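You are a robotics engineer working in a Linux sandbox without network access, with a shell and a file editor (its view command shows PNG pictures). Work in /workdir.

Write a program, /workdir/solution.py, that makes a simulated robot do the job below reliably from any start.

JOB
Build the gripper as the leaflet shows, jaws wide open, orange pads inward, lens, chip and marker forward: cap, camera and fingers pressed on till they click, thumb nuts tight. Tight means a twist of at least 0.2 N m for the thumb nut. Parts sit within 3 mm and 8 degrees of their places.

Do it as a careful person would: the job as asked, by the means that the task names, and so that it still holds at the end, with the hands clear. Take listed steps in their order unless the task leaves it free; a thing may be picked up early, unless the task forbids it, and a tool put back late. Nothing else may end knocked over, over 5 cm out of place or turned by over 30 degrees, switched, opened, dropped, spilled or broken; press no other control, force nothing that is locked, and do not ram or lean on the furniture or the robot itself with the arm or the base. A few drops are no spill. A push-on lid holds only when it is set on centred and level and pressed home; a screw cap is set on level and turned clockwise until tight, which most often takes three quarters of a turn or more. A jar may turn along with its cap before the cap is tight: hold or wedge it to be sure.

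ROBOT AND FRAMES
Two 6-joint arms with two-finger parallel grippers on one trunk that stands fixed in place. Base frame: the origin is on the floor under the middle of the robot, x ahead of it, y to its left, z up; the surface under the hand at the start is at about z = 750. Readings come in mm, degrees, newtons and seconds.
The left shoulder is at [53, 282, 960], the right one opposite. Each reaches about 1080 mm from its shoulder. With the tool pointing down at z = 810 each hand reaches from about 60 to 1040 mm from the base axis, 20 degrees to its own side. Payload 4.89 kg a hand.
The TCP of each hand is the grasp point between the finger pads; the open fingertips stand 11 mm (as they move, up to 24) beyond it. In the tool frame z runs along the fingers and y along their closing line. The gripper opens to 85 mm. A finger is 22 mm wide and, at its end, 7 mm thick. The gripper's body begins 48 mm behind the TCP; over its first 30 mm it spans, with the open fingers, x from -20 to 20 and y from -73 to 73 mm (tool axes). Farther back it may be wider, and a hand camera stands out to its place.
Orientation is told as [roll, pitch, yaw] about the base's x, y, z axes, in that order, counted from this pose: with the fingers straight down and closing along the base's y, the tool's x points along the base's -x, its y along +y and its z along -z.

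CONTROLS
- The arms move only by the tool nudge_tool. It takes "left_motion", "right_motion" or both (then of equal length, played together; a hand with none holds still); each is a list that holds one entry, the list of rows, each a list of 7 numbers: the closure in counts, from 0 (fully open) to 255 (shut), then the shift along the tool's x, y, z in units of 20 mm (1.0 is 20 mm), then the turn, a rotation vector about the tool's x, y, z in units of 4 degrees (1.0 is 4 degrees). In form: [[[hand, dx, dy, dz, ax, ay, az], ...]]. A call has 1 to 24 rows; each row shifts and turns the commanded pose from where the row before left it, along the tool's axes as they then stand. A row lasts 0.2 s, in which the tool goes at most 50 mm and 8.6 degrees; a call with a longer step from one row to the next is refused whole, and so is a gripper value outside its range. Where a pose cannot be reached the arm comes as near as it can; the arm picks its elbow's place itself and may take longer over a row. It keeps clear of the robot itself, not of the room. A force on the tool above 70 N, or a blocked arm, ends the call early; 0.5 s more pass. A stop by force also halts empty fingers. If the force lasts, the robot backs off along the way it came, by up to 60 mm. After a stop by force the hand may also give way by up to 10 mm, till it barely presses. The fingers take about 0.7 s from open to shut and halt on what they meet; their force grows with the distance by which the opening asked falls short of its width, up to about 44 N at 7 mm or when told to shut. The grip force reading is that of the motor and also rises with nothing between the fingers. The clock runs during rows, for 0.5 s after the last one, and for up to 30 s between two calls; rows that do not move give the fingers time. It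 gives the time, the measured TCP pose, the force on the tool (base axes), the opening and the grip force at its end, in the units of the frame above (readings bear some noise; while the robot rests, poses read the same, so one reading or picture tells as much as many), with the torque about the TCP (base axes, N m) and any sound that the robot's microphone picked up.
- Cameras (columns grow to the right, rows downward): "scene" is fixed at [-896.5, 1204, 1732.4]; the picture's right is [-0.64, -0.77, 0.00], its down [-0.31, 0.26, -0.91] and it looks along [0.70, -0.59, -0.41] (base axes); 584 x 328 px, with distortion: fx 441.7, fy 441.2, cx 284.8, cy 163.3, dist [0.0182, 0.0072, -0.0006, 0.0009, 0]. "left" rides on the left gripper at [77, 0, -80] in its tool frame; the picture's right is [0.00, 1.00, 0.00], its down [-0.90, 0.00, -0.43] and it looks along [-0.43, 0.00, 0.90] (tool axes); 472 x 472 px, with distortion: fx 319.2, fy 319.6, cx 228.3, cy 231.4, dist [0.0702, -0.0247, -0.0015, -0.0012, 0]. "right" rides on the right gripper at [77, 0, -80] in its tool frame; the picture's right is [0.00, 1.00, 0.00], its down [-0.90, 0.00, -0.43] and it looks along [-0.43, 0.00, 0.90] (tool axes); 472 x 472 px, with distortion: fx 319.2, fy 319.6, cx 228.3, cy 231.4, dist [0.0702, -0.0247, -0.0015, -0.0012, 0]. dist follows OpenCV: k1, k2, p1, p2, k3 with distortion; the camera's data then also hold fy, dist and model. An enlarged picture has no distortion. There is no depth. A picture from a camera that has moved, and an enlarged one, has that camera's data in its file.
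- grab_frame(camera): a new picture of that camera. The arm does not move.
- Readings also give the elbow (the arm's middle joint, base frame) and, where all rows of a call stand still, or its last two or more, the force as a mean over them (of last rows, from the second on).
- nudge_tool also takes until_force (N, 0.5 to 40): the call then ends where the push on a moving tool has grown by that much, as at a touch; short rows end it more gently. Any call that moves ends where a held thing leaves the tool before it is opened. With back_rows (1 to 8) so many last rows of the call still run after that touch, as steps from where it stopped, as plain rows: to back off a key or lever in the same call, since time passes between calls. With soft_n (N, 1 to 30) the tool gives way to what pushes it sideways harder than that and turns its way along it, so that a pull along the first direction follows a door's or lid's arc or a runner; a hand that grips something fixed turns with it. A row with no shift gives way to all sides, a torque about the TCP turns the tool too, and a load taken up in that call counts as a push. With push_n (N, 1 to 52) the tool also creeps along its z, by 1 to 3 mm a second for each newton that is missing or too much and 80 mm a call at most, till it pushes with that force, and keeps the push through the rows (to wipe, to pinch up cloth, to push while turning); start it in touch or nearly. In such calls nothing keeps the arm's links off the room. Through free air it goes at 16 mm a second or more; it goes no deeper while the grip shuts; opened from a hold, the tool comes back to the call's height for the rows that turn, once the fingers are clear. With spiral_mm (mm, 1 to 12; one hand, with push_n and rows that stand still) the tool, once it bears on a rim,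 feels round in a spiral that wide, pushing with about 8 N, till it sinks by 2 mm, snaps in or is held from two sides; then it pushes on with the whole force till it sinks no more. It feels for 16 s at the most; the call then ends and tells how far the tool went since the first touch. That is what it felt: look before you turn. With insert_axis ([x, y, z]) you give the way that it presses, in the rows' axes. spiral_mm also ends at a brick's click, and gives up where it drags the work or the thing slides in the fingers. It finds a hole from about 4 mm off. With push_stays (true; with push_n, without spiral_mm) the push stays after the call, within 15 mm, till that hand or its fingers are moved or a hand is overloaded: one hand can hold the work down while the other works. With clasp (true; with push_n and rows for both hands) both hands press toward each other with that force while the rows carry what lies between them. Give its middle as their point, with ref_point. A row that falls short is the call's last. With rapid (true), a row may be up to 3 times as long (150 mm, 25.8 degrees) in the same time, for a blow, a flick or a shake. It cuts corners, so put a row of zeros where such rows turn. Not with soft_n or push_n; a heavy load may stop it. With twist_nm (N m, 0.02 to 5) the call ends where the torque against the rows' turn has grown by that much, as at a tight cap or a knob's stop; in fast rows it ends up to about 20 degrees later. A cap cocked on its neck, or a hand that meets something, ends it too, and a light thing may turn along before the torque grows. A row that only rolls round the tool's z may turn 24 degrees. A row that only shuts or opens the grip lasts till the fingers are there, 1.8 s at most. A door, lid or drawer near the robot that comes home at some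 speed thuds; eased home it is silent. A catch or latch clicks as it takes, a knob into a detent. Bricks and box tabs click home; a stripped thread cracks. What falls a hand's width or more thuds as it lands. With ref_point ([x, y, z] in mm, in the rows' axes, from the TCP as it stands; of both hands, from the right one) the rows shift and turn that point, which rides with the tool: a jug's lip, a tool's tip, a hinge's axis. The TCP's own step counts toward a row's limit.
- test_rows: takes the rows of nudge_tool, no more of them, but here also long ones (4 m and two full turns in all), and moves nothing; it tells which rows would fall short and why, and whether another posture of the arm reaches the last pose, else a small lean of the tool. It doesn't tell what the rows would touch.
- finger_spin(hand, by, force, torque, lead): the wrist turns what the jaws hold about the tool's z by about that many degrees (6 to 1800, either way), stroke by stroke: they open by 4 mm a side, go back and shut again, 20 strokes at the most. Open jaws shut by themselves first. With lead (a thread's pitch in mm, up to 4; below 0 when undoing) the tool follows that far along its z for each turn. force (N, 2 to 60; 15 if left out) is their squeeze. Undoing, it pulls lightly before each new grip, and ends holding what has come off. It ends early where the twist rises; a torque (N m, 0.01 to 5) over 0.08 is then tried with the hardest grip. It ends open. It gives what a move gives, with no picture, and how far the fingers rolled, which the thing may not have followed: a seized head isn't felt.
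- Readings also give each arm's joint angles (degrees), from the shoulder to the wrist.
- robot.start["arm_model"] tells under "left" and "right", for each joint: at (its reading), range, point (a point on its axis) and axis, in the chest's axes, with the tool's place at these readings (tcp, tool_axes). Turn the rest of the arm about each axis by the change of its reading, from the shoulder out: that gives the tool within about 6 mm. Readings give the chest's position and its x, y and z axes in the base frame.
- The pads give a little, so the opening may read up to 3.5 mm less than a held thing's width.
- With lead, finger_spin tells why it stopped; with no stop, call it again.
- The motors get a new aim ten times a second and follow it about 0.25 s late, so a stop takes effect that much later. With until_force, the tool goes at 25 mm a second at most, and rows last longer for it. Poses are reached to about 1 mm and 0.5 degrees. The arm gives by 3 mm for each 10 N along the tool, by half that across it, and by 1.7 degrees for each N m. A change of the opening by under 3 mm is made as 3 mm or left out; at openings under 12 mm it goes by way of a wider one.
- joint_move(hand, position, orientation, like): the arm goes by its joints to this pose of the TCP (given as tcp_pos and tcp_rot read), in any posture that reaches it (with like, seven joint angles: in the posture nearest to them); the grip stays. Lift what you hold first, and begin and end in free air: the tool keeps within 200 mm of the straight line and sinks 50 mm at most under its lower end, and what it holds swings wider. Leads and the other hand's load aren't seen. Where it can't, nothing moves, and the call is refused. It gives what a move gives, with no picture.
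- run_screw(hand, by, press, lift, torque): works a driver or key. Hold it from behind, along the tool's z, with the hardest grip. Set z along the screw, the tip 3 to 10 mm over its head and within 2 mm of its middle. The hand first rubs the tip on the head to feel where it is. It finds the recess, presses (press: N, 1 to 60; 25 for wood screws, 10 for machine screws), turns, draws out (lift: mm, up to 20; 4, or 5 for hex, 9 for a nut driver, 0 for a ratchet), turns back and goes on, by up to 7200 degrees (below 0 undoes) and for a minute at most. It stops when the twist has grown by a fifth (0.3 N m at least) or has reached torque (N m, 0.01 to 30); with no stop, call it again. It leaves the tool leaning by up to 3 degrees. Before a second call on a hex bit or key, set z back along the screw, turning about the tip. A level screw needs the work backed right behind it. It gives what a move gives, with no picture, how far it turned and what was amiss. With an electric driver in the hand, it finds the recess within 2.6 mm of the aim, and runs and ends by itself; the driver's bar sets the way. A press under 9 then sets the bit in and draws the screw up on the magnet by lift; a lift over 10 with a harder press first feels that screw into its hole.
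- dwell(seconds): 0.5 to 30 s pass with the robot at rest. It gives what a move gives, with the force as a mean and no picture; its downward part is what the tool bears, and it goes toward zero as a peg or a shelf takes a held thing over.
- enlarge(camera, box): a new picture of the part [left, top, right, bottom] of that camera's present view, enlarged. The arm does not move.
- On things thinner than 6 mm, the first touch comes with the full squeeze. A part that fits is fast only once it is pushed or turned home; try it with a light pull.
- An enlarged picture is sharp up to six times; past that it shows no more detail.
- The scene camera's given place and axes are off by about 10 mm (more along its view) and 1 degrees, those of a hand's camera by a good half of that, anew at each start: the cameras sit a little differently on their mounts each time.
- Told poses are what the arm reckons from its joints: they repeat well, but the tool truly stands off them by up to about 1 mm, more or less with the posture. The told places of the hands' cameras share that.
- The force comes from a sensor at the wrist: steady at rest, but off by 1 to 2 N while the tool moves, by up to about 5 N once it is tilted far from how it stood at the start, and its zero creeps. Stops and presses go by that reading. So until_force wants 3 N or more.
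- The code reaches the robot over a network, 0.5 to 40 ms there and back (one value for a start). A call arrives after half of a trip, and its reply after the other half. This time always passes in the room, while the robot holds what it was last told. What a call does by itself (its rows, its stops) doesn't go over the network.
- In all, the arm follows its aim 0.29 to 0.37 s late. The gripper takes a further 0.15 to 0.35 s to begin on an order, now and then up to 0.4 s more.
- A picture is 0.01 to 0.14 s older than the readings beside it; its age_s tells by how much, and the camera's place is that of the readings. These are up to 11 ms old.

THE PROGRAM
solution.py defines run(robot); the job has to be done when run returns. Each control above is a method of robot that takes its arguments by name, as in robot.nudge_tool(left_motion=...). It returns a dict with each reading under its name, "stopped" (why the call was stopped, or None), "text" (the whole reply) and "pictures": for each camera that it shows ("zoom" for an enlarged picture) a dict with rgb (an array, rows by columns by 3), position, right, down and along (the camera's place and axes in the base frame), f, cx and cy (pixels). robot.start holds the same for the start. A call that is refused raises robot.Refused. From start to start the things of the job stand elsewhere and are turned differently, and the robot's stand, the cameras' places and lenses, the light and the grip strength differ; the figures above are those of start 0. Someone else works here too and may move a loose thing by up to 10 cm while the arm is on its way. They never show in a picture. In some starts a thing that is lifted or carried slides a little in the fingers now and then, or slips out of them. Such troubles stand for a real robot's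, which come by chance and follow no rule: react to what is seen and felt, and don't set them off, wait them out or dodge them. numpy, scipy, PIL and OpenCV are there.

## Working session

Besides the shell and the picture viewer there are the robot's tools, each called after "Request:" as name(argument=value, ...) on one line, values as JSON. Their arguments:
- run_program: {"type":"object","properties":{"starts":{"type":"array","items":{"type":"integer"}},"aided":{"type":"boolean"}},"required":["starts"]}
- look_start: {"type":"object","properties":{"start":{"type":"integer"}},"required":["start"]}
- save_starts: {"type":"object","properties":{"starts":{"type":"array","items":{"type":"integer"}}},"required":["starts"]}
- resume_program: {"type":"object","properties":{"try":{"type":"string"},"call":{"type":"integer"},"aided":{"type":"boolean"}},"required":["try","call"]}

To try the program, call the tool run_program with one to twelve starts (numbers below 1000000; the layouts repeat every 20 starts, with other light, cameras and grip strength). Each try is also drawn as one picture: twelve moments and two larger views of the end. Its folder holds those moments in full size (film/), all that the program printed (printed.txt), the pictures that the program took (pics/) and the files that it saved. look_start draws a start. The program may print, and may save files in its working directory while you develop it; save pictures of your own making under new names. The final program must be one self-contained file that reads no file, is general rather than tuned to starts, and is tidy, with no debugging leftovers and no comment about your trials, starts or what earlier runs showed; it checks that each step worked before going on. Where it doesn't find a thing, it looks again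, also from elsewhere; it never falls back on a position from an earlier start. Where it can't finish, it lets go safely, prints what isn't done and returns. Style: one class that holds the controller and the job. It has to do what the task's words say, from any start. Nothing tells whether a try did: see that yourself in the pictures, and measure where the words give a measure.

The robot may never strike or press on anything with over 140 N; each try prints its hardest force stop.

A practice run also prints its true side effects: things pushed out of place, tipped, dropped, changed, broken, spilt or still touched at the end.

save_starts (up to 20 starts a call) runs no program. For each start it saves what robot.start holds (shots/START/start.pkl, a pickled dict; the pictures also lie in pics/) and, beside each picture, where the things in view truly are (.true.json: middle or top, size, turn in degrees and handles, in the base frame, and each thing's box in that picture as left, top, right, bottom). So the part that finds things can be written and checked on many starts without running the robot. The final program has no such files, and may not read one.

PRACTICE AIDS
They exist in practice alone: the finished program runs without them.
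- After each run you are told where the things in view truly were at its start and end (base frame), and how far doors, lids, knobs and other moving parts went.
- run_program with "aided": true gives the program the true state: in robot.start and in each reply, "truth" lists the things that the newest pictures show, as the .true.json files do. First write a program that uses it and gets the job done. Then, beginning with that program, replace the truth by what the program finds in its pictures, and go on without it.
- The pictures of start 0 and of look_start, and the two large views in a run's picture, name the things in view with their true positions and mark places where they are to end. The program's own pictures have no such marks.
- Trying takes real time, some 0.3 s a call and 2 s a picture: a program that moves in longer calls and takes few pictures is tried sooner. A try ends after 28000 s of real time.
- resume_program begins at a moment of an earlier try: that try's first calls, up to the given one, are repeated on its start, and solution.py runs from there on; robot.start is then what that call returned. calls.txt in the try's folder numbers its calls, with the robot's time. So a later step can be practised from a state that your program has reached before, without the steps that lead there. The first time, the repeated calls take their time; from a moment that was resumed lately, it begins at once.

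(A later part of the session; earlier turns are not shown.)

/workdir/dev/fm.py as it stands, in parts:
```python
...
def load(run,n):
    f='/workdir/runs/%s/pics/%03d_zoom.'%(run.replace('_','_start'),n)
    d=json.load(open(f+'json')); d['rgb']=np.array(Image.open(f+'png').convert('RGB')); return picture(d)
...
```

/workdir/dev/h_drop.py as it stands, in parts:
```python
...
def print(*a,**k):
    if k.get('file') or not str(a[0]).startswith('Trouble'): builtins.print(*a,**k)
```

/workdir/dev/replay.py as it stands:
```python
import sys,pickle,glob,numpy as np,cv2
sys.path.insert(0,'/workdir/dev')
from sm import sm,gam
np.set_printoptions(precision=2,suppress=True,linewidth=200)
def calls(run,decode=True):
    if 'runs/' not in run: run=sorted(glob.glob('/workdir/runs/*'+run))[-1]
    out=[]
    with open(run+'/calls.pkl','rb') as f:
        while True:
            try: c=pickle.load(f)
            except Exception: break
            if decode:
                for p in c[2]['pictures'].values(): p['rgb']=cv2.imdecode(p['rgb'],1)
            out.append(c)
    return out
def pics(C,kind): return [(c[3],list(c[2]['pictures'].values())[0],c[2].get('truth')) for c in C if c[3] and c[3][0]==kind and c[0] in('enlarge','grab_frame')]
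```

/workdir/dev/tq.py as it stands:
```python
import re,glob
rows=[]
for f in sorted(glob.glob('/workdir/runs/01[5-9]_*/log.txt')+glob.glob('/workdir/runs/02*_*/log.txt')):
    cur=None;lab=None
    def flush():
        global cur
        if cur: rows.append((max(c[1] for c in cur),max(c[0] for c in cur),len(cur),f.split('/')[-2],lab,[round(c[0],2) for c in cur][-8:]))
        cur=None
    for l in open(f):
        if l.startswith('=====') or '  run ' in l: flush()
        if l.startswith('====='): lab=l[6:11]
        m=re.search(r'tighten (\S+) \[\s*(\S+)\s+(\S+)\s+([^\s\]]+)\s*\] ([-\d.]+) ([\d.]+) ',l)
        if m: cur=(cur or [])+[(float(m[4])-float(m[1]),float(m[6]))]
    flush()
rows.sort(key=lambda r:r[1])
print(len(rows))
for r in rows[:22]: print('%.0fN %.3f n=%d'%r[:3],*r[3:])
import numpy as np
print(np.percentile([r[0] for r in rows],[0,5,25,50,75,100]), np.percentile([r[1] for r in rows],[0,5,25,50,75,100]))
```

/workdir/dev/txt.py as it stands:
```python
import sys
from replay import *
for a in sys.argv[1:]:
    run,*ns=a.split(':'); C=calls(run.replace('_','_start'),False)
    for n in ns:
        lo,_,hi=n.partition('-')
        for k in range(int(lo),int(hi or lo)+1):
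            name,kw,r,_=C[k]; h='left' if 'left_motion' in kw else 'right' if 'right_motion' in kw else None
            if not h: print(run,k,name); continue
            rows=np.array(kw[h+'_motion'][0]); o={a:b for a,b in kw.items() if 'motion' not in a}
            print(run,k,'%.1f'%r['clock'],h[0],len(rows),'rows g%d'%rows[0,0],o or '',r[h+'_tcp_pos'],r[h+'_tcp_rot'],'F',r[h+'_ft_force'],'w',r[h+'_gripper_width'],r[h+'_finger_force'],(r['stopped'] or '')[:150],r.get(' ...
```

```bash
cd /workdir; sed -i "s/01\[5-9\]_\*/019_*/" dev/tq.py; python3 dev/tq.py | cut -c1-150; grep -n "tighten\|  run \|=====.*nut" runs/026_start1006/log.txt | cut -c1-110 | awk 'NR>7' | head -90
```

```text
104
25N 0.190 n=20 026_start1006 front [0.18, 0.18, 0.15, 0.14, 0.11, 0.09, 0.07, -0.03]
24N 0.200 n=20 019_start253 rear  [0.19, 0.14, 0.17, 0.15, 0.1, 0.1, 0.03, 0.02]
24N 0.210 n=20 019_start253 rear  [0.16, 0.17, 0.12, 0.09, 0.08, 0.07, -0.02, 0.11]
28N 0.210 n=20 022_start311 rear  [0.07, -0.02, 0.04, 0.14, 0.18, 0.19, 0.21, 0.17]
24N 0.210 n=20 026_start1009 rear  [0.19, 0.17, 0.18, 0.13, 0.09, 0.11, 0.1, 0.01]
30N 0.210 n=20 019_start242 rear  [0.09, 0.07, 0.07, 0.03, 0.0, 0.05, 0.15, 0.2]
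25N 0.210 n=20 026_start1006 rear  [0.15, 0.14, 0.14, 0.13, 0.11, 0.13, 0.04, -0.05]
30N 0.220 n=20 019_start242 rear  [0.11, 0.08, 0.07, -0.04, 0.02, 0.12, 0.21, 0.19]
30N 0.220 n=20 019_start247 front [0.1, 0.21, 0.22, 0.15, 0.17, 0.12, 0.08, 0.11]
24N 0.220 n=20 019_start253 front [0.17, 0.12, 0.09, 0.07, 0.05, 0.01, 0.15, 0.22]
24N 0.220 n=20 019_start253 front [0.14, 0.16, 0.13, 0.13, 0.1, 0.07, -0.01, 0.11]
24N 0.220 n=20 019_start253 rear  [0.18, 0.19, 0.15, 0.16, 0.16, 0.11, 0.04, 0.03]
25N 0.220 n=20 022_start310 rear  [0.14, 0.19, 0.13, 0.09, 0.06, 0.05, -0.01, 0.1]
25N 0.220 n=20 026_start1006 rear  [0.16, 0.13, 0.14, 0.14, 0.11, 0.07, -0.01, 0.15]
30N 0.230 n=20 023_start322 front [0.07, 0.08, 0.01, 0.01, 0.12, 0.19, 0.2, 0.18]
25N 0.230 n=20 019_start253 rear  [0.13, 0.22, 0.2, 0.16, 0.17, 0.15, 0.12, 0.13]
25N 0.230 n=20 022_start310 rear  [0.12, 0.1, 0.07, 0.03, 0.04, 0.12, 0.18, 0.17]
25N 0.230 n=20 022_start310 rear  [0.13, 0.11, 0.09, 0.08, 0.02, 0.0, 0.14, 0.19]
29N 0.230 n=20 023_start322 front [0.02, 0.02, 0.15, 0.2, 0.22, 0.19, 0.16, 0.12]
29N 0.230 n=20 023_start322 front [0.09, 0.04, 0.01, 0.1, 0.19, 0.23, 0.19, 0.14]
29N 0.240 n=20 019_start247 front [-0.05, 0.09, 0.18, 0.24, 0.19, 0.18, 0.18, 0.09]
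29N 0.240 n=20 022_start311 rear  [0.04, 0.01, 0.08, 0.15, 0.22, 0.19, 0.2, 0.2]
[24.2   24.4   29.1   31.75  38.325 44.8  ] [0.19 0.21 0.24 0.28 0.32 0.36]
144:411/667   run 2010.59 [-0.23 -0.28 -8.1 ] True [0.00 -0.02 0.02] [-2.80 -2.20 2.50] 25.90 
146:416/678   run 2169.80 [ 0.17 -0.08 -8.9 ] False [-0.17 0.06 -0.05] [-0.20 1.60 -0.70] 25.90 
147:422/686   tighten 0.00 [-0.09 0.16 0.03] -152.10 24.80 None 
148:423/688   tighten 0.00 [0.12 -0.13 0.01] -149.12 24.60 None 
149:424/689   tighten 0.00 [0.07 0.06 0.04] -146.13 24.60 None 
150:425/691   tighten 0.00 [-0.04 0.00 0.03] -143.13 24.70 None 
151:426/692   tighten 0.00 [0.00 0.04 0.02] -140.14 24.70 None 
152:427/694   tighten 0.00 [0.12 -0.05 0.04] -137.13 24.90 None 
153:428/695   tighten 0.00 [-0.01 -0.08 0.03] -134.16 24.50 None 
154:429/696   tighten 0.00 [-0.11 0.06 0.09] -131.17 24.60 None 
155:430/698   tighten 0.00 [0.03 0.08 0.12] -128.19 24.50 None 
156:431/699   tighten 0.00 [-0.05 0.04 0.15] -125.20 24.80 None 
157:432/701   tighten 0.00 [-0.04 -0.16 0.19] -122.23 24.90 None 
158:433/702   tighten 0.00 [-0.02 -0.03 0.18] -119.25 24.70 None 
159:434/704   tighten 0.00 [0.01 -0.01 0.18] -116.25 25.20 None 
160:435/705   tighten 0.00 [-0.05 -0.15 0.18] -113.27 24.70 None 
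161:436/707   tighten 0.00 [0.06 -0.07 0.15] -110.27 25.20 None 
162:437/708   tighten 0.00 [-0.04 -0.19 0.14] -107.28 25.00 None 
163:438/710   tighten 0.00 [0.02 0.10 0.11] -104.28 24.90 None 
164:439/711   tighten 0.00 [0.00 -0.05 0.09] -101.29 24.80 None 
165:440/712   tighten 0.00 [0.00 -0.01 0.07] -98.29 24.40 None 
166:441/714   tighten 0.00 [0.09 0.05 -0.03] -95.28 24.20 None 
168:443/716   run 2174.23 [ 0.17 -0.08 -6.4 ] False [-0.06 -0.05 -0.19] [-0.50 0.70 -0.90] 25.90 
169:449/723   tighten -0.01 [-0.04 -0.01 0.09] -151.97 24.70 None 
170:450/725   tighten -0.01 [-0.06 0.04 0.19] -149.00 24.70 None 
171:451/726   tighten -0.01 [-0.07 -0.03 0.19] -146.05 25.20 None 
172:452/728   tighten -0.01 [-0.14 0.02 0.18] -143.05 24.40 None 
173:453/729   tighten -0.01 [0.00 0.09 0.18] -140.07 24.70 None 
174:454/730   tighten -0.01 [0.06 -0.05 0.12] -137.09 24.80 None 
175:455/732   tighten -0.01 [0.07 0.03 0.13] -134.09 25.20 None 
176:456/733   tighten -0.01 [0.04 0.12 0.10] -131.10 24.80 None 
177:457/735   tighten -0.01 [0.13 -0.05 0.07] -128.11 24.90 None 
178:458/736   tighten -0.01 [-0.02 0.04 0.04] -125.11 25.60 None 
179:459/738   tighten -0.01 [-0.05 -0.02 0.03] -122.11 25.20 None 
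180:460/739   tighten -0.01 [-0.03 0.06 0.12] -119.10 24.50 None 
181:461/740   tighten -0.01 [0.05 0.19 0.19] -116.12 24.80 None 
182:462/742   tighten -0.01 [0.10 0.02 0.25] -113.14 24.90 None 
183:463/743   tighten -0.01 [0.01 0.04 0.20] -110.15 24.70 None 
184:464/745   tighten -0.01 [-0.13 -0.16 0.15] -107.15 24.40 None 
185:465/746   tighten -0.01 [-0.06 0.11 0.14] -104.16 24.20 None 
186:466/748   tighten -0.01 [0.07 -0.06 0.14] -101.16 24.40 None 
187:467/749   tighten -0.01 [0.01 0.13 0.08] -98.16 25.40 None 
188:468/751   tighten -0.01 [0.11 0.14 0.04] -95.15 24.60 None 
191:===== rear nut 476 758.6 cpu 104
201:496/790   run 144.69 [ 0.36 -0.12 -0.4 ] True [-0.15 0.21 0.02] [3.60 2.50 1.60] 26.20 
202:501/801   run 454.98 [ 0.46 -0.22 -1.6 ] True [0.01 -0.03 0.03] [-1.70 0.50 3.00] 26.20 
203:506/813   run 765.20 [ 0.26 -0.32 -3.3 ] True [-0.04 -0.08 0.02] [-1.90 1.80 4.20] 26.90 
204:511/825   run 1075.33 [ 0.06 -0.22 -5.  ] True [-0.01 0.07 0.04] [-0.70 0.90 4.00] 26.90 
205:516/836   run 1385.48 [-0.64 -0.12 -5.7 ] True [-0.02 0.10 0.03] [0.90 -1.40 3.20] 25.90 
206:521/848   run 1695.63 [-0.04 -0.32 -6.9 ] True [-0.04 -0.01 0.01] [0.20 -1.80 3.90] 26.90 
207:526/860   run 2005.87 [-0.54 -0.12 -8.1 ] True [-0.03 0.10 0.03] [-2.60 -1.80 6.90] 26.90 
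209:531/870   run 2171.87 [ 0.06 -0.12 -9.4 ] False [-0.08 0.07 -0.11] [-1.10 1.30 -0.10] 25.90 
210:537/878   tighten -0.01 [-0.10 0.10 0.11] -152.24 24.60 None 
211:538/880   tighten -0.01 [-0.05 0.06 0.07] -149.32 24.80 None 
212:539/881   tighten -0.01 [-0.03 0.09 0.08] -146.33 24.90 None 
213:540/883   tighten -0.01 [0.11 -0.04 0.03] -143.35 24.80 None 
214:541/884   tighten -0.01 [-0.04 0.13 0.05] -140.37 24.50 None 
215:542/886   tighten -0.01 [0.01 0.11 -0.01] -137.37 25.00 None 
216:543/887   tighten -0.01 [-0.08 0.06 0.10] -134.40 24.60 None 
217:544/889   tighten -0.01 [-0.12 0.13 0.13] -131.43 25.20 None 
218:545/890   tighten -0.01 [-0.10 -0.02 0.21] -128.46 24.80 None 
219:546/892   tighten -0.01 [-0.19 0.17 0.18] -125.48 24.70 None 
220:547/893   tighten -0.01 [0.00 -0.03 0.21] -122.51 24.60 None 
221:548/894   tighten -0.01 [0.02 0.06 0.15] -119.53 24.80 None 
222:549/896   tighten -0.01 [-0.03 -0.10 0.15] -116.55 25.10 None 
223:550/897   tighten -0.01 [-0.03 -0.12 0.12] -113.57 24.40 None 
224:551/899   tighten -0.01 [0.01 0.06 0.13] -110.58 24.70 None 
225:552/900   tighten -0.01 [0.00 0.08 0.13] -107.58 24.30 None 
226:553/902   tighten -0.01 [0.00 0.15 0.10] -104.59 24.50 None 
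227:554/903   tighten -0.01 [-0.01 -0.06 0.06] -101.60 24.30 None 
228:555/904   tighten -0.01 [-0.02 -0.03 -0.02] -98.58 24.70 None 
229:556/906   tighten -0.01 [0.02 -0.02 0.14] -95.59 25.20 None 
231:558/908   run 2174.20 [ 0.36  0.18 -6.7 ] False [-0.11 -0.01 -0.04] [0.10 0.90 -1.20] 25.90 
232:564/916   tighten -0.01 [-0.06 -0.07 0.10] -152.08 25.10 None 
233:565/917   tighten -0.01 [0.02 -0.01 0.20] -149.15 24.90 None 
234:566/919   tighten -0.01 [0.07 0.06 0.15] -146.20 25.20 None 
235:567/920   tighten -0.01 [-0.08 0.09 0.13] -143.23 24.70 None 
236:568/922   tighten -0.01 [-0.09 0.05 0.09] -140.24 24.40 None 
237:569/923   tighten -0.01 [-0.14 0.10 0.09] -137.25 24.70 None 
238:570/924   tighten -0.01 [-0.06 0.03 0.11] -134.26 24.50 None 
239:571/926   tighten -0.01 [0.07 0.01 0.04] -131.26 24.80 None 
240:572/927   tighten -0.01 [-0.02 0.15 0.00] -128.26 24.90 None 
241:573/929   tighten -0.01 [0.12 -0.11 0.03] -125.24 24.80 None 
242:574/930   tighten -0.01 [-0.10 -0.02 0.13] -122.24 25.00 None 
243:575/932   tighten -0.01 [-0.01 -0.08 0.18] -119.26 25.10 None 
244:576/933   tighten -0.01 [-0.02 -0.04 0.14] -116.28 24.30 None 
245:577/934   tighten -0.01 [-0.06 0.13 0.13] -113.29 24.60 None 
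246:578/936   tighten -0.01 [-0.01 -0.10 0.13] -110.30 24.70 None 
247:579/937   tighten -0.01 [-0.01 0.02 0.12] -107.30 24.80 None 
248:580/939   tighten -0.01 [-0.14 0.05 0.10] -104.30 24.40 None 
```

```bash
cd /workdir; grep -l "finger_spin" -r runs/*/solution.py dev/*.py 2>/dev/null | cut -d/ -f2 | cut -c1-3 | uniq -c
```

```text
      3 013
      7 014
      2 015
```

```bash
cd /workdir; (cd dev; python3 txt.py 026_1006:415-423 | cut -c1-230); cat > solution.py <<'E'
import numpy as np
def run(robot):
    def nut():
        r=robot.grab_frame(camera='left')
        T=[t for t in r['truth'] if 'nut' in str(t.get('name',t))[:40]]
        T=[t for t in T if t['middle'][2]>800]
        return [(t['middle'][2],t.get('turn', {k:v for k,v in t.items() if k not in('box',)})) for t in T]
    def go(tag,rows,**k):
        r=robot.nudge_tool(left_motion=[rows],**k)
        print(tag,'j6 %.1f'%r['left_joint angles'][-1],'Mz',r['left_moment'][2],'w',r['left_gripper_width'],r['left_finger_force'],(r['stopped'] or '')[:60],r.get('heard') or '')
        return r
    R=lambda g,d,n=1:[[g,0,0,0,0,0,d/4]]*n
    print(nut())
    go('shut',R(255,0)); print(nut())
    for k in range(20):
        r=robot.nudge_tool(left_motion=[R(255,3)+R(255,0,3)])
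        print('step',k,r['left_moment'][2],nut() if k%2 else '')
    for tw in 0.2,0.25,0.3,0.35,0.4,0.5:
        go('open',R(150,0)); go('shut',R(255,0))
        go('roll 1.5/row tw %.2f'%tw,R(255,1.5,24),twist_nm=tw); print('   ',nut())
    go('open',R(150,0)); go('back',R(150,-20,10))
    go('control, open jaws',R(150,1.5,24),twist_nm=0.05)
    for tq in 0.25,0.3,0.4:
        r=robot.finger_spin(hand='left',by=90,force=60,torque=tq)
        print('spin',tq,r['stopped'],r.get('fingers rolled'),r.get('strokes'),r['left_moment'],r.get('heard'),nut())
E
```

```text
026_1006 415 675.3 l 1 rows g201  [571.5, -6.0, 847.9] [0.0, 0.0, 126.9] F [-2.2, -1.0, -0.9] w 26.9 24.2   left joints allow a turn about the tool's z of=[330.0, -20.0]
026_1006 416 677.7 l 13 rows g201 {'push_n': 4, 'twist_nm': 0.12} [571.8, -6.8, 846.8] [0.1, -0.2, -32.4] F [-0.2, 1.6, -0.7] w 25.9 22.8 stopped in row 9 (left hand): the torque grew by the amount asked; the commanded pose is now
026_1006 417 679.0 l 1 rows g153  [572.9, -7.4, 847.4] [0.1, -0.2, -31.6] F [0.4, 0.6, -0.8] w 34.6 0.1   left joints allow a turn about the tool's z of=[170.0, -170.0]
026_1006 418 680.0 l 2 rows g153  [571.3, -6.3, 849.9] [0.1, -0.2, -31.6] F [-0.1, -0.8, -1.0] w 34.6 0.1   left joints allow a turn about the tool's z of=[170.0, -170.0]
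026_1006 419 682.1 l 7 rows g153  [571.4, -6.3, 850.0] [-0.2, 0.1, 127.0] F [0.8, -0.1, -1.3] w 34.6 0.1   left joints allow a turn about the tool's z of=[330.0, -20.0]
026_1006 420 683.5 l 4 rows g153  [571.4, -6.3, 850.0] [-0.2, 0.1, 126.8] F [0.8, 0.0, -1.1] w 34.6 0.1   left joints allow a turn about the tool's z of=[330.0, -20.0]
026_1006 421 685.0 l 1 rows g255  [571.6, -6.2, 850.1] [-0.3, 0.1, 126.8] F [1.4, 0.2, -1.0] w 26.9 24.9   left joints allow a turn about the tool's z of=[330.0, -20.0]
026_1006 422 686.4 l 4 rows g255  [571.6, -6.2, 850.1] [-0.3, 0.1, 124.1] F [1.0, 0.3, -1.8] w 26.9 24.8   left joints allow a turn about the tool's z of=[320.0, -20.0]
026_1006 423 687.8 l 4 rows g255  [571.6, -6.1, 850.1] [-0.3, 0.1, 121.0] F [-0.2, -0.3, -1.7] w 26.9 24.6   left joints allow a turn about the tool's z of=[320.0, -20.0]
```

Request:
resume_program(try="026_start1006", call=420, aided=true)

```text
start 1006: the program crashed; ended at 684 s after 1 calls; force stops 0; side effects: none; picture: runs/027_start1006/film.png
truly, at the start (base frame, mm): gripper body middle [564.0, 32.0, 789.0], turned 12.0 degrees; gear motor middle [447.0, 469.0, 779.0], turned 162.0 degrees; pinion gear middle [451.0, 353.0, 764.0], turned 27.0 degrees; gear rack middle [543.0, 431.0, 774.0], turned -72.0 degrees; guide roller middle [504.0, 357.0, 764.0], turned 14.0 degrees; cover strip middle [621.0, -368.0, 760.0], turned -11.0 degrees; rubber fingertip middle [442.0, -228.0, 774.0], turned 29.0 degrees; gear rack middle [553.0, 286.0, 774.0], turned -88.0 degrees; guide roller middle [625.0, 388.0, 764.0], turned -88.0 degrees; cover strip middle [520.0, -192.0, 763.0], turned -87.0 degrees; rubber fingertip middle [608.0, -202.0, 774.0], turned 113.0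 degrees; marker tile middle [580.0, -307.0, 785.0], turned -87.0 degrees; driver card middle [638.0, -304.0, 785.0], turned -87.0 degrees; shaft cap middle [437.0, 263.0, 765.0], turned 153.0 degrees; thumb nut middle [641.0, 341.0, 765.0], turned -124.0 degrees; gripper finger middle [640.0, -144.0, 769.0], turned 75.0 degrees
truly, at the end (base frame, mm): gripper body middle [564.0, 32.0, 789.0], turned 12.0 degrees; gear motor middle [565.0, 30.0, 794.0], turned 12.0 degrees; pinion gear middle [565.0, 30.0, 802.0], turned -77.0 degrees; gear rack middle [592.0, 45.0, 812.0], turned 12.0 degrees; cover strip middle [572.0, -7.0, 814.0], turned 11.0 degrees; rubber fingertip middle [442.0, -228.0, 774.0], turned 29.0 degrees; gear rack middle [537.0, 14.0, 812.0], turned -168.0 degrees; cover strip middle [557.0, 65.0, 814.0], turned -168.0 degrees; marker tile middle [580.0, -307.0, 785.0], turned -87.0 degrees; shaft cap middle [565.0, 30.0, 815.0], turned 56.0 degrees; thumb nut middle [641.0, 341.0, 765.0], turned -124.0 degrees; gripper finger middle [640.0, -144.0, 769.0], turned 75.0 degrees; thumb nut middle [572.0, -7.0, 826.0], turned -107.0 degrees; gripper finger middle [632.0, -248.0, 769.0], turned 138.0 degrees; wrist camera middle [454.0, -359.0, 763.0], turned -43.0 degrees; kitting board middle [547.0, -238.0, 761.0], turned -87.0 degrees
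Traceback (most recent call last):
  File "solution.py", line 13, in run
    print(nut())
          ~~~^^
  File "solution.py", line 6, in nut
    T=[t for t in T if t['middle'][2]>800]
                       ~^^^^^^^^^^
KeyError: 'middle'
```

```bash
cd /workdir; python3 - <<'E'
import json,glob
f=glob.glob('shots/*/pics/*left*.true.json')[0]
d=json.load(open(f)); d=d if isinstance(d,list) else list(d.values())[0]
print([t for t in d if 'nut' in str(t)][:1] or d[:1])
E
```

```text
Traceback (most recent call last):
  File "<stdin>", line 4, in <module>
TypeError: 'float' object is not iterable
```

```bash
cd /workdir; python3 - <<'E'
import json,glob
f=glob.glob('shots/*/pics/*scene*.true.json')[0]
d=json.load(open(f)); print(d.keys())
for k,v in d.items():
    if isinstance(v,list): print([t for t in v if 'nut' in str(t)][:1])
E
```

```text
dict_keys(['time_s', 'things'])
[{'name': 'thumb nut', 'centre': [610.0, 337.0, 765.0], 'size': [27.0, 27.0, 15.0], 'yaw': 160.0, 'tilt': 0, 'foot_top_z': [758.0, 773.0], 'box': [209, 203, 217, 210]}]
```

```bash
cd /workdir; python3 - <<'E'
s=open('solution.py').read()
a=s.index("        T=[t for t in r['truth']"); b=s.index("    def go(")
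s=s[:a]+"""        T=r['truth']; T=T['things'] if isinstance(T,dict) else T
        return [(t['name'][-4:],t['yaw']) for t in T if t['name'] in('thumb nut','gripper body') and t['centre'][2]>780]
"""+s[b:]
open('solution.py','w').write(s)
E
```

```text
(no output)
```

Request:
resume_program(try="026_start1006", call=420, aided=true)

```text
start 1006: the program ran to its end; ended at 806 s after 66 calls; force stops 0; side effects: none; picture: runs/028_start1006/film.png
truly, at the start (base frame, mm): gripper body middle [564.0, 32.0, 789.0], turned 12.0 degrees; gear motor middle [447.0, 469.0, 779.0], turned 162.0 degrees; pinion gear middle [451.0, 353.0, 764.0], turned 27.0 degrees; gear rack middle [543.0, 431.0, 774.0], turned -72.0 degrees; guide roller middle [504.0, 357.0, 764.0], turned 14.0 degrees; cover strip middle [621.0, -368.0, 760.0], turned -11.0 degrees; rubber fingertip middle [442.0, -228.0, 774.0], turned 29.0 degrees; gear rack middle [553.0, 286.0, 774.0], turned -88.0 degrees; guide roller middle [625.0, 388.0, 764.0], turned -88.0 degrees; cover strip middle [520.0, -192.0, 763.0], turned -87.0 degrees; rubber fingertip middle [608.0, -202.0, 774.0], turned 113.0 degrees; marker tile middle [580.0, -307.0, 785.0], turned -87.0 degrees; driver card middle [638.0, -304.0, 785.0], turned -87.0 degrees; shaft cap middle [437.0, 263.0, 765.0], turned 153.0 degrees; thumb nut middle [641.0, 341.0, 765.0], turned -124.0 degrees; gripper finger middle [640.0, -144.0, 769.0], turned 75.0 degrees
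truly, at the end (base frame, mm): gripper body middle [564.0, 32.0, 789.0], turned 12.0 degrees; gear motor middle [565.0, 30.0, 794.0], turned 12.0 degrees; pinion gear middle [564.0, 30.0, 802.0], turned -78.0 degrees; gear rack middle [592.0, 44.0, 812.0], turned 12.0 degrees; cover strip middle [571.0, -7.0, 814.0], turned 11.0 degrees; rubber fingertip middle [442.0, -228.0, 774.0], turned 29.0 degrees; gear rack middle [536.0, 14.0, 812.0], turned -168.0 degrees; cover strip middle [557.0, 65.0, 814.0], turned -168.0 degrees; rubber fingertip middle [608.0, -202.0, 774.0], turned 113.0 degrees; marker tile middle [580.0, -307.0, 785.0], turned -87.0 degrees; shaft cap middle [565.0, 30.0, 815.0], turned 56.0 degrees; thumb nut middle [641.0, 341.0, 765.0], turned -124.0 degrees; gripper finger middle [640.0, -144.0, 769.0], turned 75.0 degrees; thumb nut middle [572.0, -7.0, 826.0], turned -138.0 degrees; gripper finger middle [632.0, -248.0, 769.0], turned 138.0 degrees; wrist camera middle [454.0, -359.0, 763.0], turned -43.0 degrees
[('body', 12.0), (' nut', -107.0)]
shut j6 155.1 Mz -0.01 w 26.9 25.2  
[('body', 12.0), (' nut', -107.0)]
step 0 0.03 
step 1 0.06 [('body', 12.0), (' nut', -113.0)]
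step 2 0.03 
step 3 0.0 [('body', 12.0), (' nut', -115.0)]
step 4 0.04 
step 5 0.07 [('body', 12.0), (' nut', -117.0)]
step 6 0.07 
step 7 0.08 [('body', 12.0), (' nut', -122.0)]
step 8 0.12 
step 9 0.18 [('body', 12.0), (' nut', -126.0)]
step 10 0.18 
step 11 0.22 [('body', 12.0), (' nut', -131.0)]
step 12 0.18 
step 13 0.18 [('body', 12.0), (' nut', -131.0)]
step 14 0.16 
step 15 0.14 [('body', 12.0), (' nut', -132.0)]
step 16 0.15 
step 17 0.09 [('body', 12.0), (' nut', -132.0)]
step 18 0.06 
step 19 0.01 [('body', 12.0), (' nut', -132.0)]
open j6 95.3 Mz -0.01 w 35.5 0.1  
shut j6 95.3 Mz -0.02 w 26.2 24.9  
roll 1.5/row tw 0.20 j6 90.2 Mz -0.16 w 25.9 24.8 stopped in row 4 (left hand): the torque grew by the amount  
    [('body', 12.0), (' nut', -132.0)]
open j6 90.7 Mz -0.01 w 35.5 0.1  
shut j6 90.8 Mz 0.0 w 25.9 25.0  
roll 1.5/row tw 0.25 j6 89.4 Mz -0.12 w 25.9 24.6 stopped in row 3 (left hand): the torque grew by the amount  
    [('body', 12.0), (' nut', -132.0)]
open j6 89.4 Mz 0.0 w 35.5 0.0  
shut j6 89.4 Mz 0.01 w 25.9 25.1  
roll 1.5/row tw 0.30 j6 87.7 Mz -0.04 w 26.2 24.6 stopped in row 3 (left hand): the torque grew by the amount  
    [('body', 12.0), (' nut', -132.0)]
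open j6 87.7 Mz -0.01 w 35.5 0.1  
shut j6 87.7 Mz 0.0 w 26.2 24.6  
roll 1.5/row tw 0.35 j6 55.6 Mz -0.04 w 26.2 25.0 stopped in row 23 (left hand): the torque grew by the amount 
    [('body', 12.0), (' nut', -134.0)]
open j6 55.6 Mz -0.01 w 35.5 0.1  
shut j6 55.6 Mz -0.01 w 26.2 25.2  
roll 1.5/row tw 0.40 j6 20.2 Mz 0.26 w 26.9 24.7  
    [('body', 12.0), (' nut', -135.0)]
open j6 19.6 Mz -0.01 w 34.9 0.2  
shut j6 19.6 Mz 0.0 w 26.9 24.6  
roll 1.5/row tw 0.50 j6 -16.1 Mz 0.18 w 26.9 24.4  
    [('body', 12.0), (' nut', -136.0)]
open j6 -16.6 Mz -0.01 w 35.2 0.2  
back j6 175.2 Mz 0.0 w 35.2 0.2  
control, open jaws j6 139.5 Mz 0.0 w 35.2 0.0  
spin 0.25 the twist at the wrist rose to the torque asked for 20.0 2 [0.06, 0.12, 0.0] None [('body', 12.0), (' nut', -137.0)]
spin 0.3 None 90.0 3 [-0.05, -0.03, 0.0] None [('body', 12.0), (' nut', -138.0)]
spin 0.4 None 90.0 2 [-0.1, -0.03, 0.0] None [('body', 12.0), (' nut', -138.0)]
```

```bash
cd /workdir; cat > solution.py <<'E'
import numpy as np
def run(robot):
    def nut():
        T=robot.grab_frame(camera='left')['truth']; T=T['things'] if isinstance(T,dict) else T
        return [t['yaw'] for t in T if t['name']=='thumb nut' and t['centre'][2]>780]
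    def go(rows,**k): return robot.nudge_tool(left_motion=[rows],**k)
    R=lambda g,d,n=1:[[g,0,0,0,0,0,d/4]]*n
    for g,step,rows,n in (255,3,1,20),(255,5,1,14),(255,3,2,12),(255,2,3,12),(181,3,1,20),(181,3,2,12):
        r=go(R(g,0)); a=nut(); out=[]
        for k in range(n):
            r=go(R(g,step,rows)); out.append(r['left_moment'][2])
        print('g',g,'step',step,'x',rows,'F',r['left_finger_force'],a,'->',nut(),out,r.get('heard'))
        go(R(255,0)); go(R(255,-5,10)); go(R(150,0)); r=go(R(150,-(step*rows*n-50)/4,4))
        go(R(255,0))
        for k in range(6):
            if nut()[0]>-112 : break
            go(R(255,-5,3))
        go(R(150,0)); r=go(R(150,0)); d=r['left_joint angles'][-1]-155; go(R(150,d/6,6))
E
```

```text
(no output)
```

Request:
resume_program(try="026_start1006", call=420, aided=true)

```text
start 1006: the program ran to its end; ended at 851 s after 162 calls; force stops 0; side effects: none; picture: runs/029_start1006/film.png
truly, at the start (base frame, mm): gripper body middle [564.0, 32.0, 789.0], turned 12.0 degrees; gear motor middle [447.0, 469.0, 779.0], turned 162.0 degrees; pinion gear middle [451.0, 353.0, 764.0], turned 27.0 degrees; gear rack middle [543.0, 431.0, 774.0], turned -72.0 degrees; guide roller middle [504.0, 357.0, 764.0], turned 14.0 degrees; cover strip middle [621.0, -368.0, 760.0], turned -11.0 degrees; rubber fingertip middle [442.0, -228.0, 774.0], turned 29.0 degrees; gear rack middle [553.0, 286.0, 774.0], turned -88.0 degrees; guide roller middle [625.0, 388.0, 764.0], turned -88.0 degrees; cover strip middle [520.0, -192.0, 763.0], turned -87.0 degrees; rubber fingertip middle [608.0, -202.0, 774.0], turned 113.0 degrees; marker tile middle [580.0, -307.0, 785.0], turned -87.0 degrees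; driver card middle [638.0, -304.0, 785.0], turned -87.0 degrees; shaft cap middle [437.0, 263.0, 765.0], turned 153.0 degrees; thumb nut middle [641.0, 341.0, 765.0], turned -124.0 degrees; gripper finger middle [640.0, -144.0, 769.0], turned 75.0 degrees
truly, at the end (base frame, mm): gripper body middle [564.0, 32.0, 789.0], turned 12.0 degrees; gear motor middle [565.0, 30.0, 794.0], turned 12.0 degrees; pinion gear middle [564.0, 30.0, 802.0], turned -78.0 degrees; gear rack middle [592.0, 44.0, 812.0], turned 12.0 degrees; cover strip middle [571.0, -7.0, 814.0], turned 11.0 degrees; rubber fingertip middle [442.0, -228.0, 774.0], turned 29.0 degrees; gear rack middle [536.0, 14.0, 812.0], turned -168.0 degrees; cover strip middle [557.0, 65.0, 814.0], turned -168.0 degrees; marker tile middle [580.0, -307.0, 785.0], turned -87.0 degrees; shaft cap middle [565.0, 30.0, 815.0], turned 56.0 degrees; thumb nut middle [641.0, 341.0, 765.0], turned -124.0 degrees; gripper finger middle [640.0, -144.0, 769.0], turned 75.0 degrees; thumb nut middle [572.0, -7.0, 827.0], turned -91.0 degrees; gripper finger middle [632.0, -248.0, 769.0], turned 138.0 degrees; wrist camera middle [454.0, -359.0, 763.0], turned -43.0 degrees; kitting board middle [547.0, -238.0, 761.0], turned -87.0 degrees
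g 255 step 3 x 1 F 24.8 [-107.0] -> [-131.0] [0.06, 0.06, 0.07, 0.06, 0.08, 0.11, 0.14, 0.15, 0.18, 0.22, 0.27, 0.31, 0.26, 0.24, 0.22, 0.19, 0.14, 0.1, 0.08, 0.0] None
g 255 step 5 x 1 F 24.9 [-82.0] -> [-131.0] [0.03, 0.02, 0.02, 0.04, 0.07, 0.07, 0.09, 0.14, 0.09, 0.05, 0.15, 0.22, 0.28, 0.25] None
g 255 step 3 x 2 F 24.3 [-90.0] -> [-131.0] [0.03, 0.03, 0.07, 0.06, 0.12, 0.2, 0.19, 0.08, 0.03, 0.22, 0.3, 0.25] None
g 255 step 2 x 3 F 24.7 [-92.0] -> [-131.0] [0.04, 0.06, 0.08, 0.11, 0.14, 0.12, 0.2, 0.15, 0.08, 0.15, 0.17, 0.22] None
g 181 step 3 x 1 F 17.9 [-92.0] -> [-126.0] [0.04, 0.02, 0.04, 0.04, 0.05, 0.07, 0.09, 0.12, 0.13, 0.15, 0.19, 0.17, 0.13, 0.14, 0.12, 0.09, 0.06, 0.02, 0.15, 0.22] None
g 181 step 3 x 2 F 19.0 [-78.0] -> [-128.0] [0.01, 0.02, 0.03, 0.04, 0.06, 0.06, 0.05, 0.09, 0.16, 0.19, 0.2, 0.18] None
```

```bash
cd /workdir && ls src dev && wc -l src/*.py && grep -n "WIDE_OPEN\|short_of_open\|draw_open" src/*.py
```

```text
dev:
b1.pkl
b2.pkl
b3.pkl
ba.py
base.py
build.py
c1.py
c2.py
c3.py
c4.py
c5.py
c6.py
cal.pkl
ck.py
cl.py
corr1l.pkl
corr1r.pkl
corrs.pkl
cv.py
devfit.py
dl.py
ed.py
ends.py
fb.py
final.py
final_sol.py
final_v1.py
fm.py
fr.py
geom.py
h_data.py
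h_drop.py
h_steps.py
h_survey.py
id.py
jw.py
k1.py
k2.py
l1.py
la.py
ld9.py
lf.py
m1.pkl
m1.py
m2.py
m3.py
m4.py
m5.py
m6.py
ml.py
mont.py
mos.py
ob.py
p1.pkl
p1.py
p2.py
p3.py
par.sh
pd.py
pl.py
pm.py
pt.py
r1.py
rb.py
rec.py
replay.py
rerun.py
ri.py
rk.py
s1.py
s2.py
s3.py
sh.py
sheet.py
sm.py
snap.py
sol.py
src_023
st1.py
st2.py
stat.py
t1.py
t2.py
t3.py
t4.py
t5.py
tools.py
tq.py
truth.pkl
tt.py
txt.py
v1.py
v2.py
v3.py
v4.py
v5.py
v6.py
v7.py
v8.py
vn.py
vw.py

src:
a_geom.py
b_parts.py
c_vision.py
c_vision2.py
d_robot.py
e_job.py
   256 src/a_geom.py
   240 src/b_parts.py
   177 src/c_vision.py
   341 src/c_vision2.py
   290 src/d_robot.py
   802 src/e_job.py
  2106 total
src/b_parts.py:235:WIDE_OPEN = 55
src/e_job.py:664:    def short_of_open(self, tip):
src/e_job.py:666:        return WIDE_OPEN - abs(apply(inverse(self.built['body'].place), tip.place[:3, 3])[0])
src/e_job.py:668:    def draw_open(self, hand):
src/e_job.py:671:        self.move(hand, pose(tip.place[:3, 0] * (self.short_of_open(tip) + 0.5)) @ self.arms[hand].aim, pace=1, until_force=6)
src/e_job.py:672:        self.note('  draw', self.short_of_open(tip), self.short_of_open(self.held(hand)), self.reply['stopped'], self.reply[hand + '_ft_force'])
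src/e_job.py:691:            self.draw_open(hand)
src/e_job.py:726:        return fit.merit > 0.25 and self.in_seat(todo, fit) and (part.name != 'tip' or self.short_of_open(fit) < 2)
```

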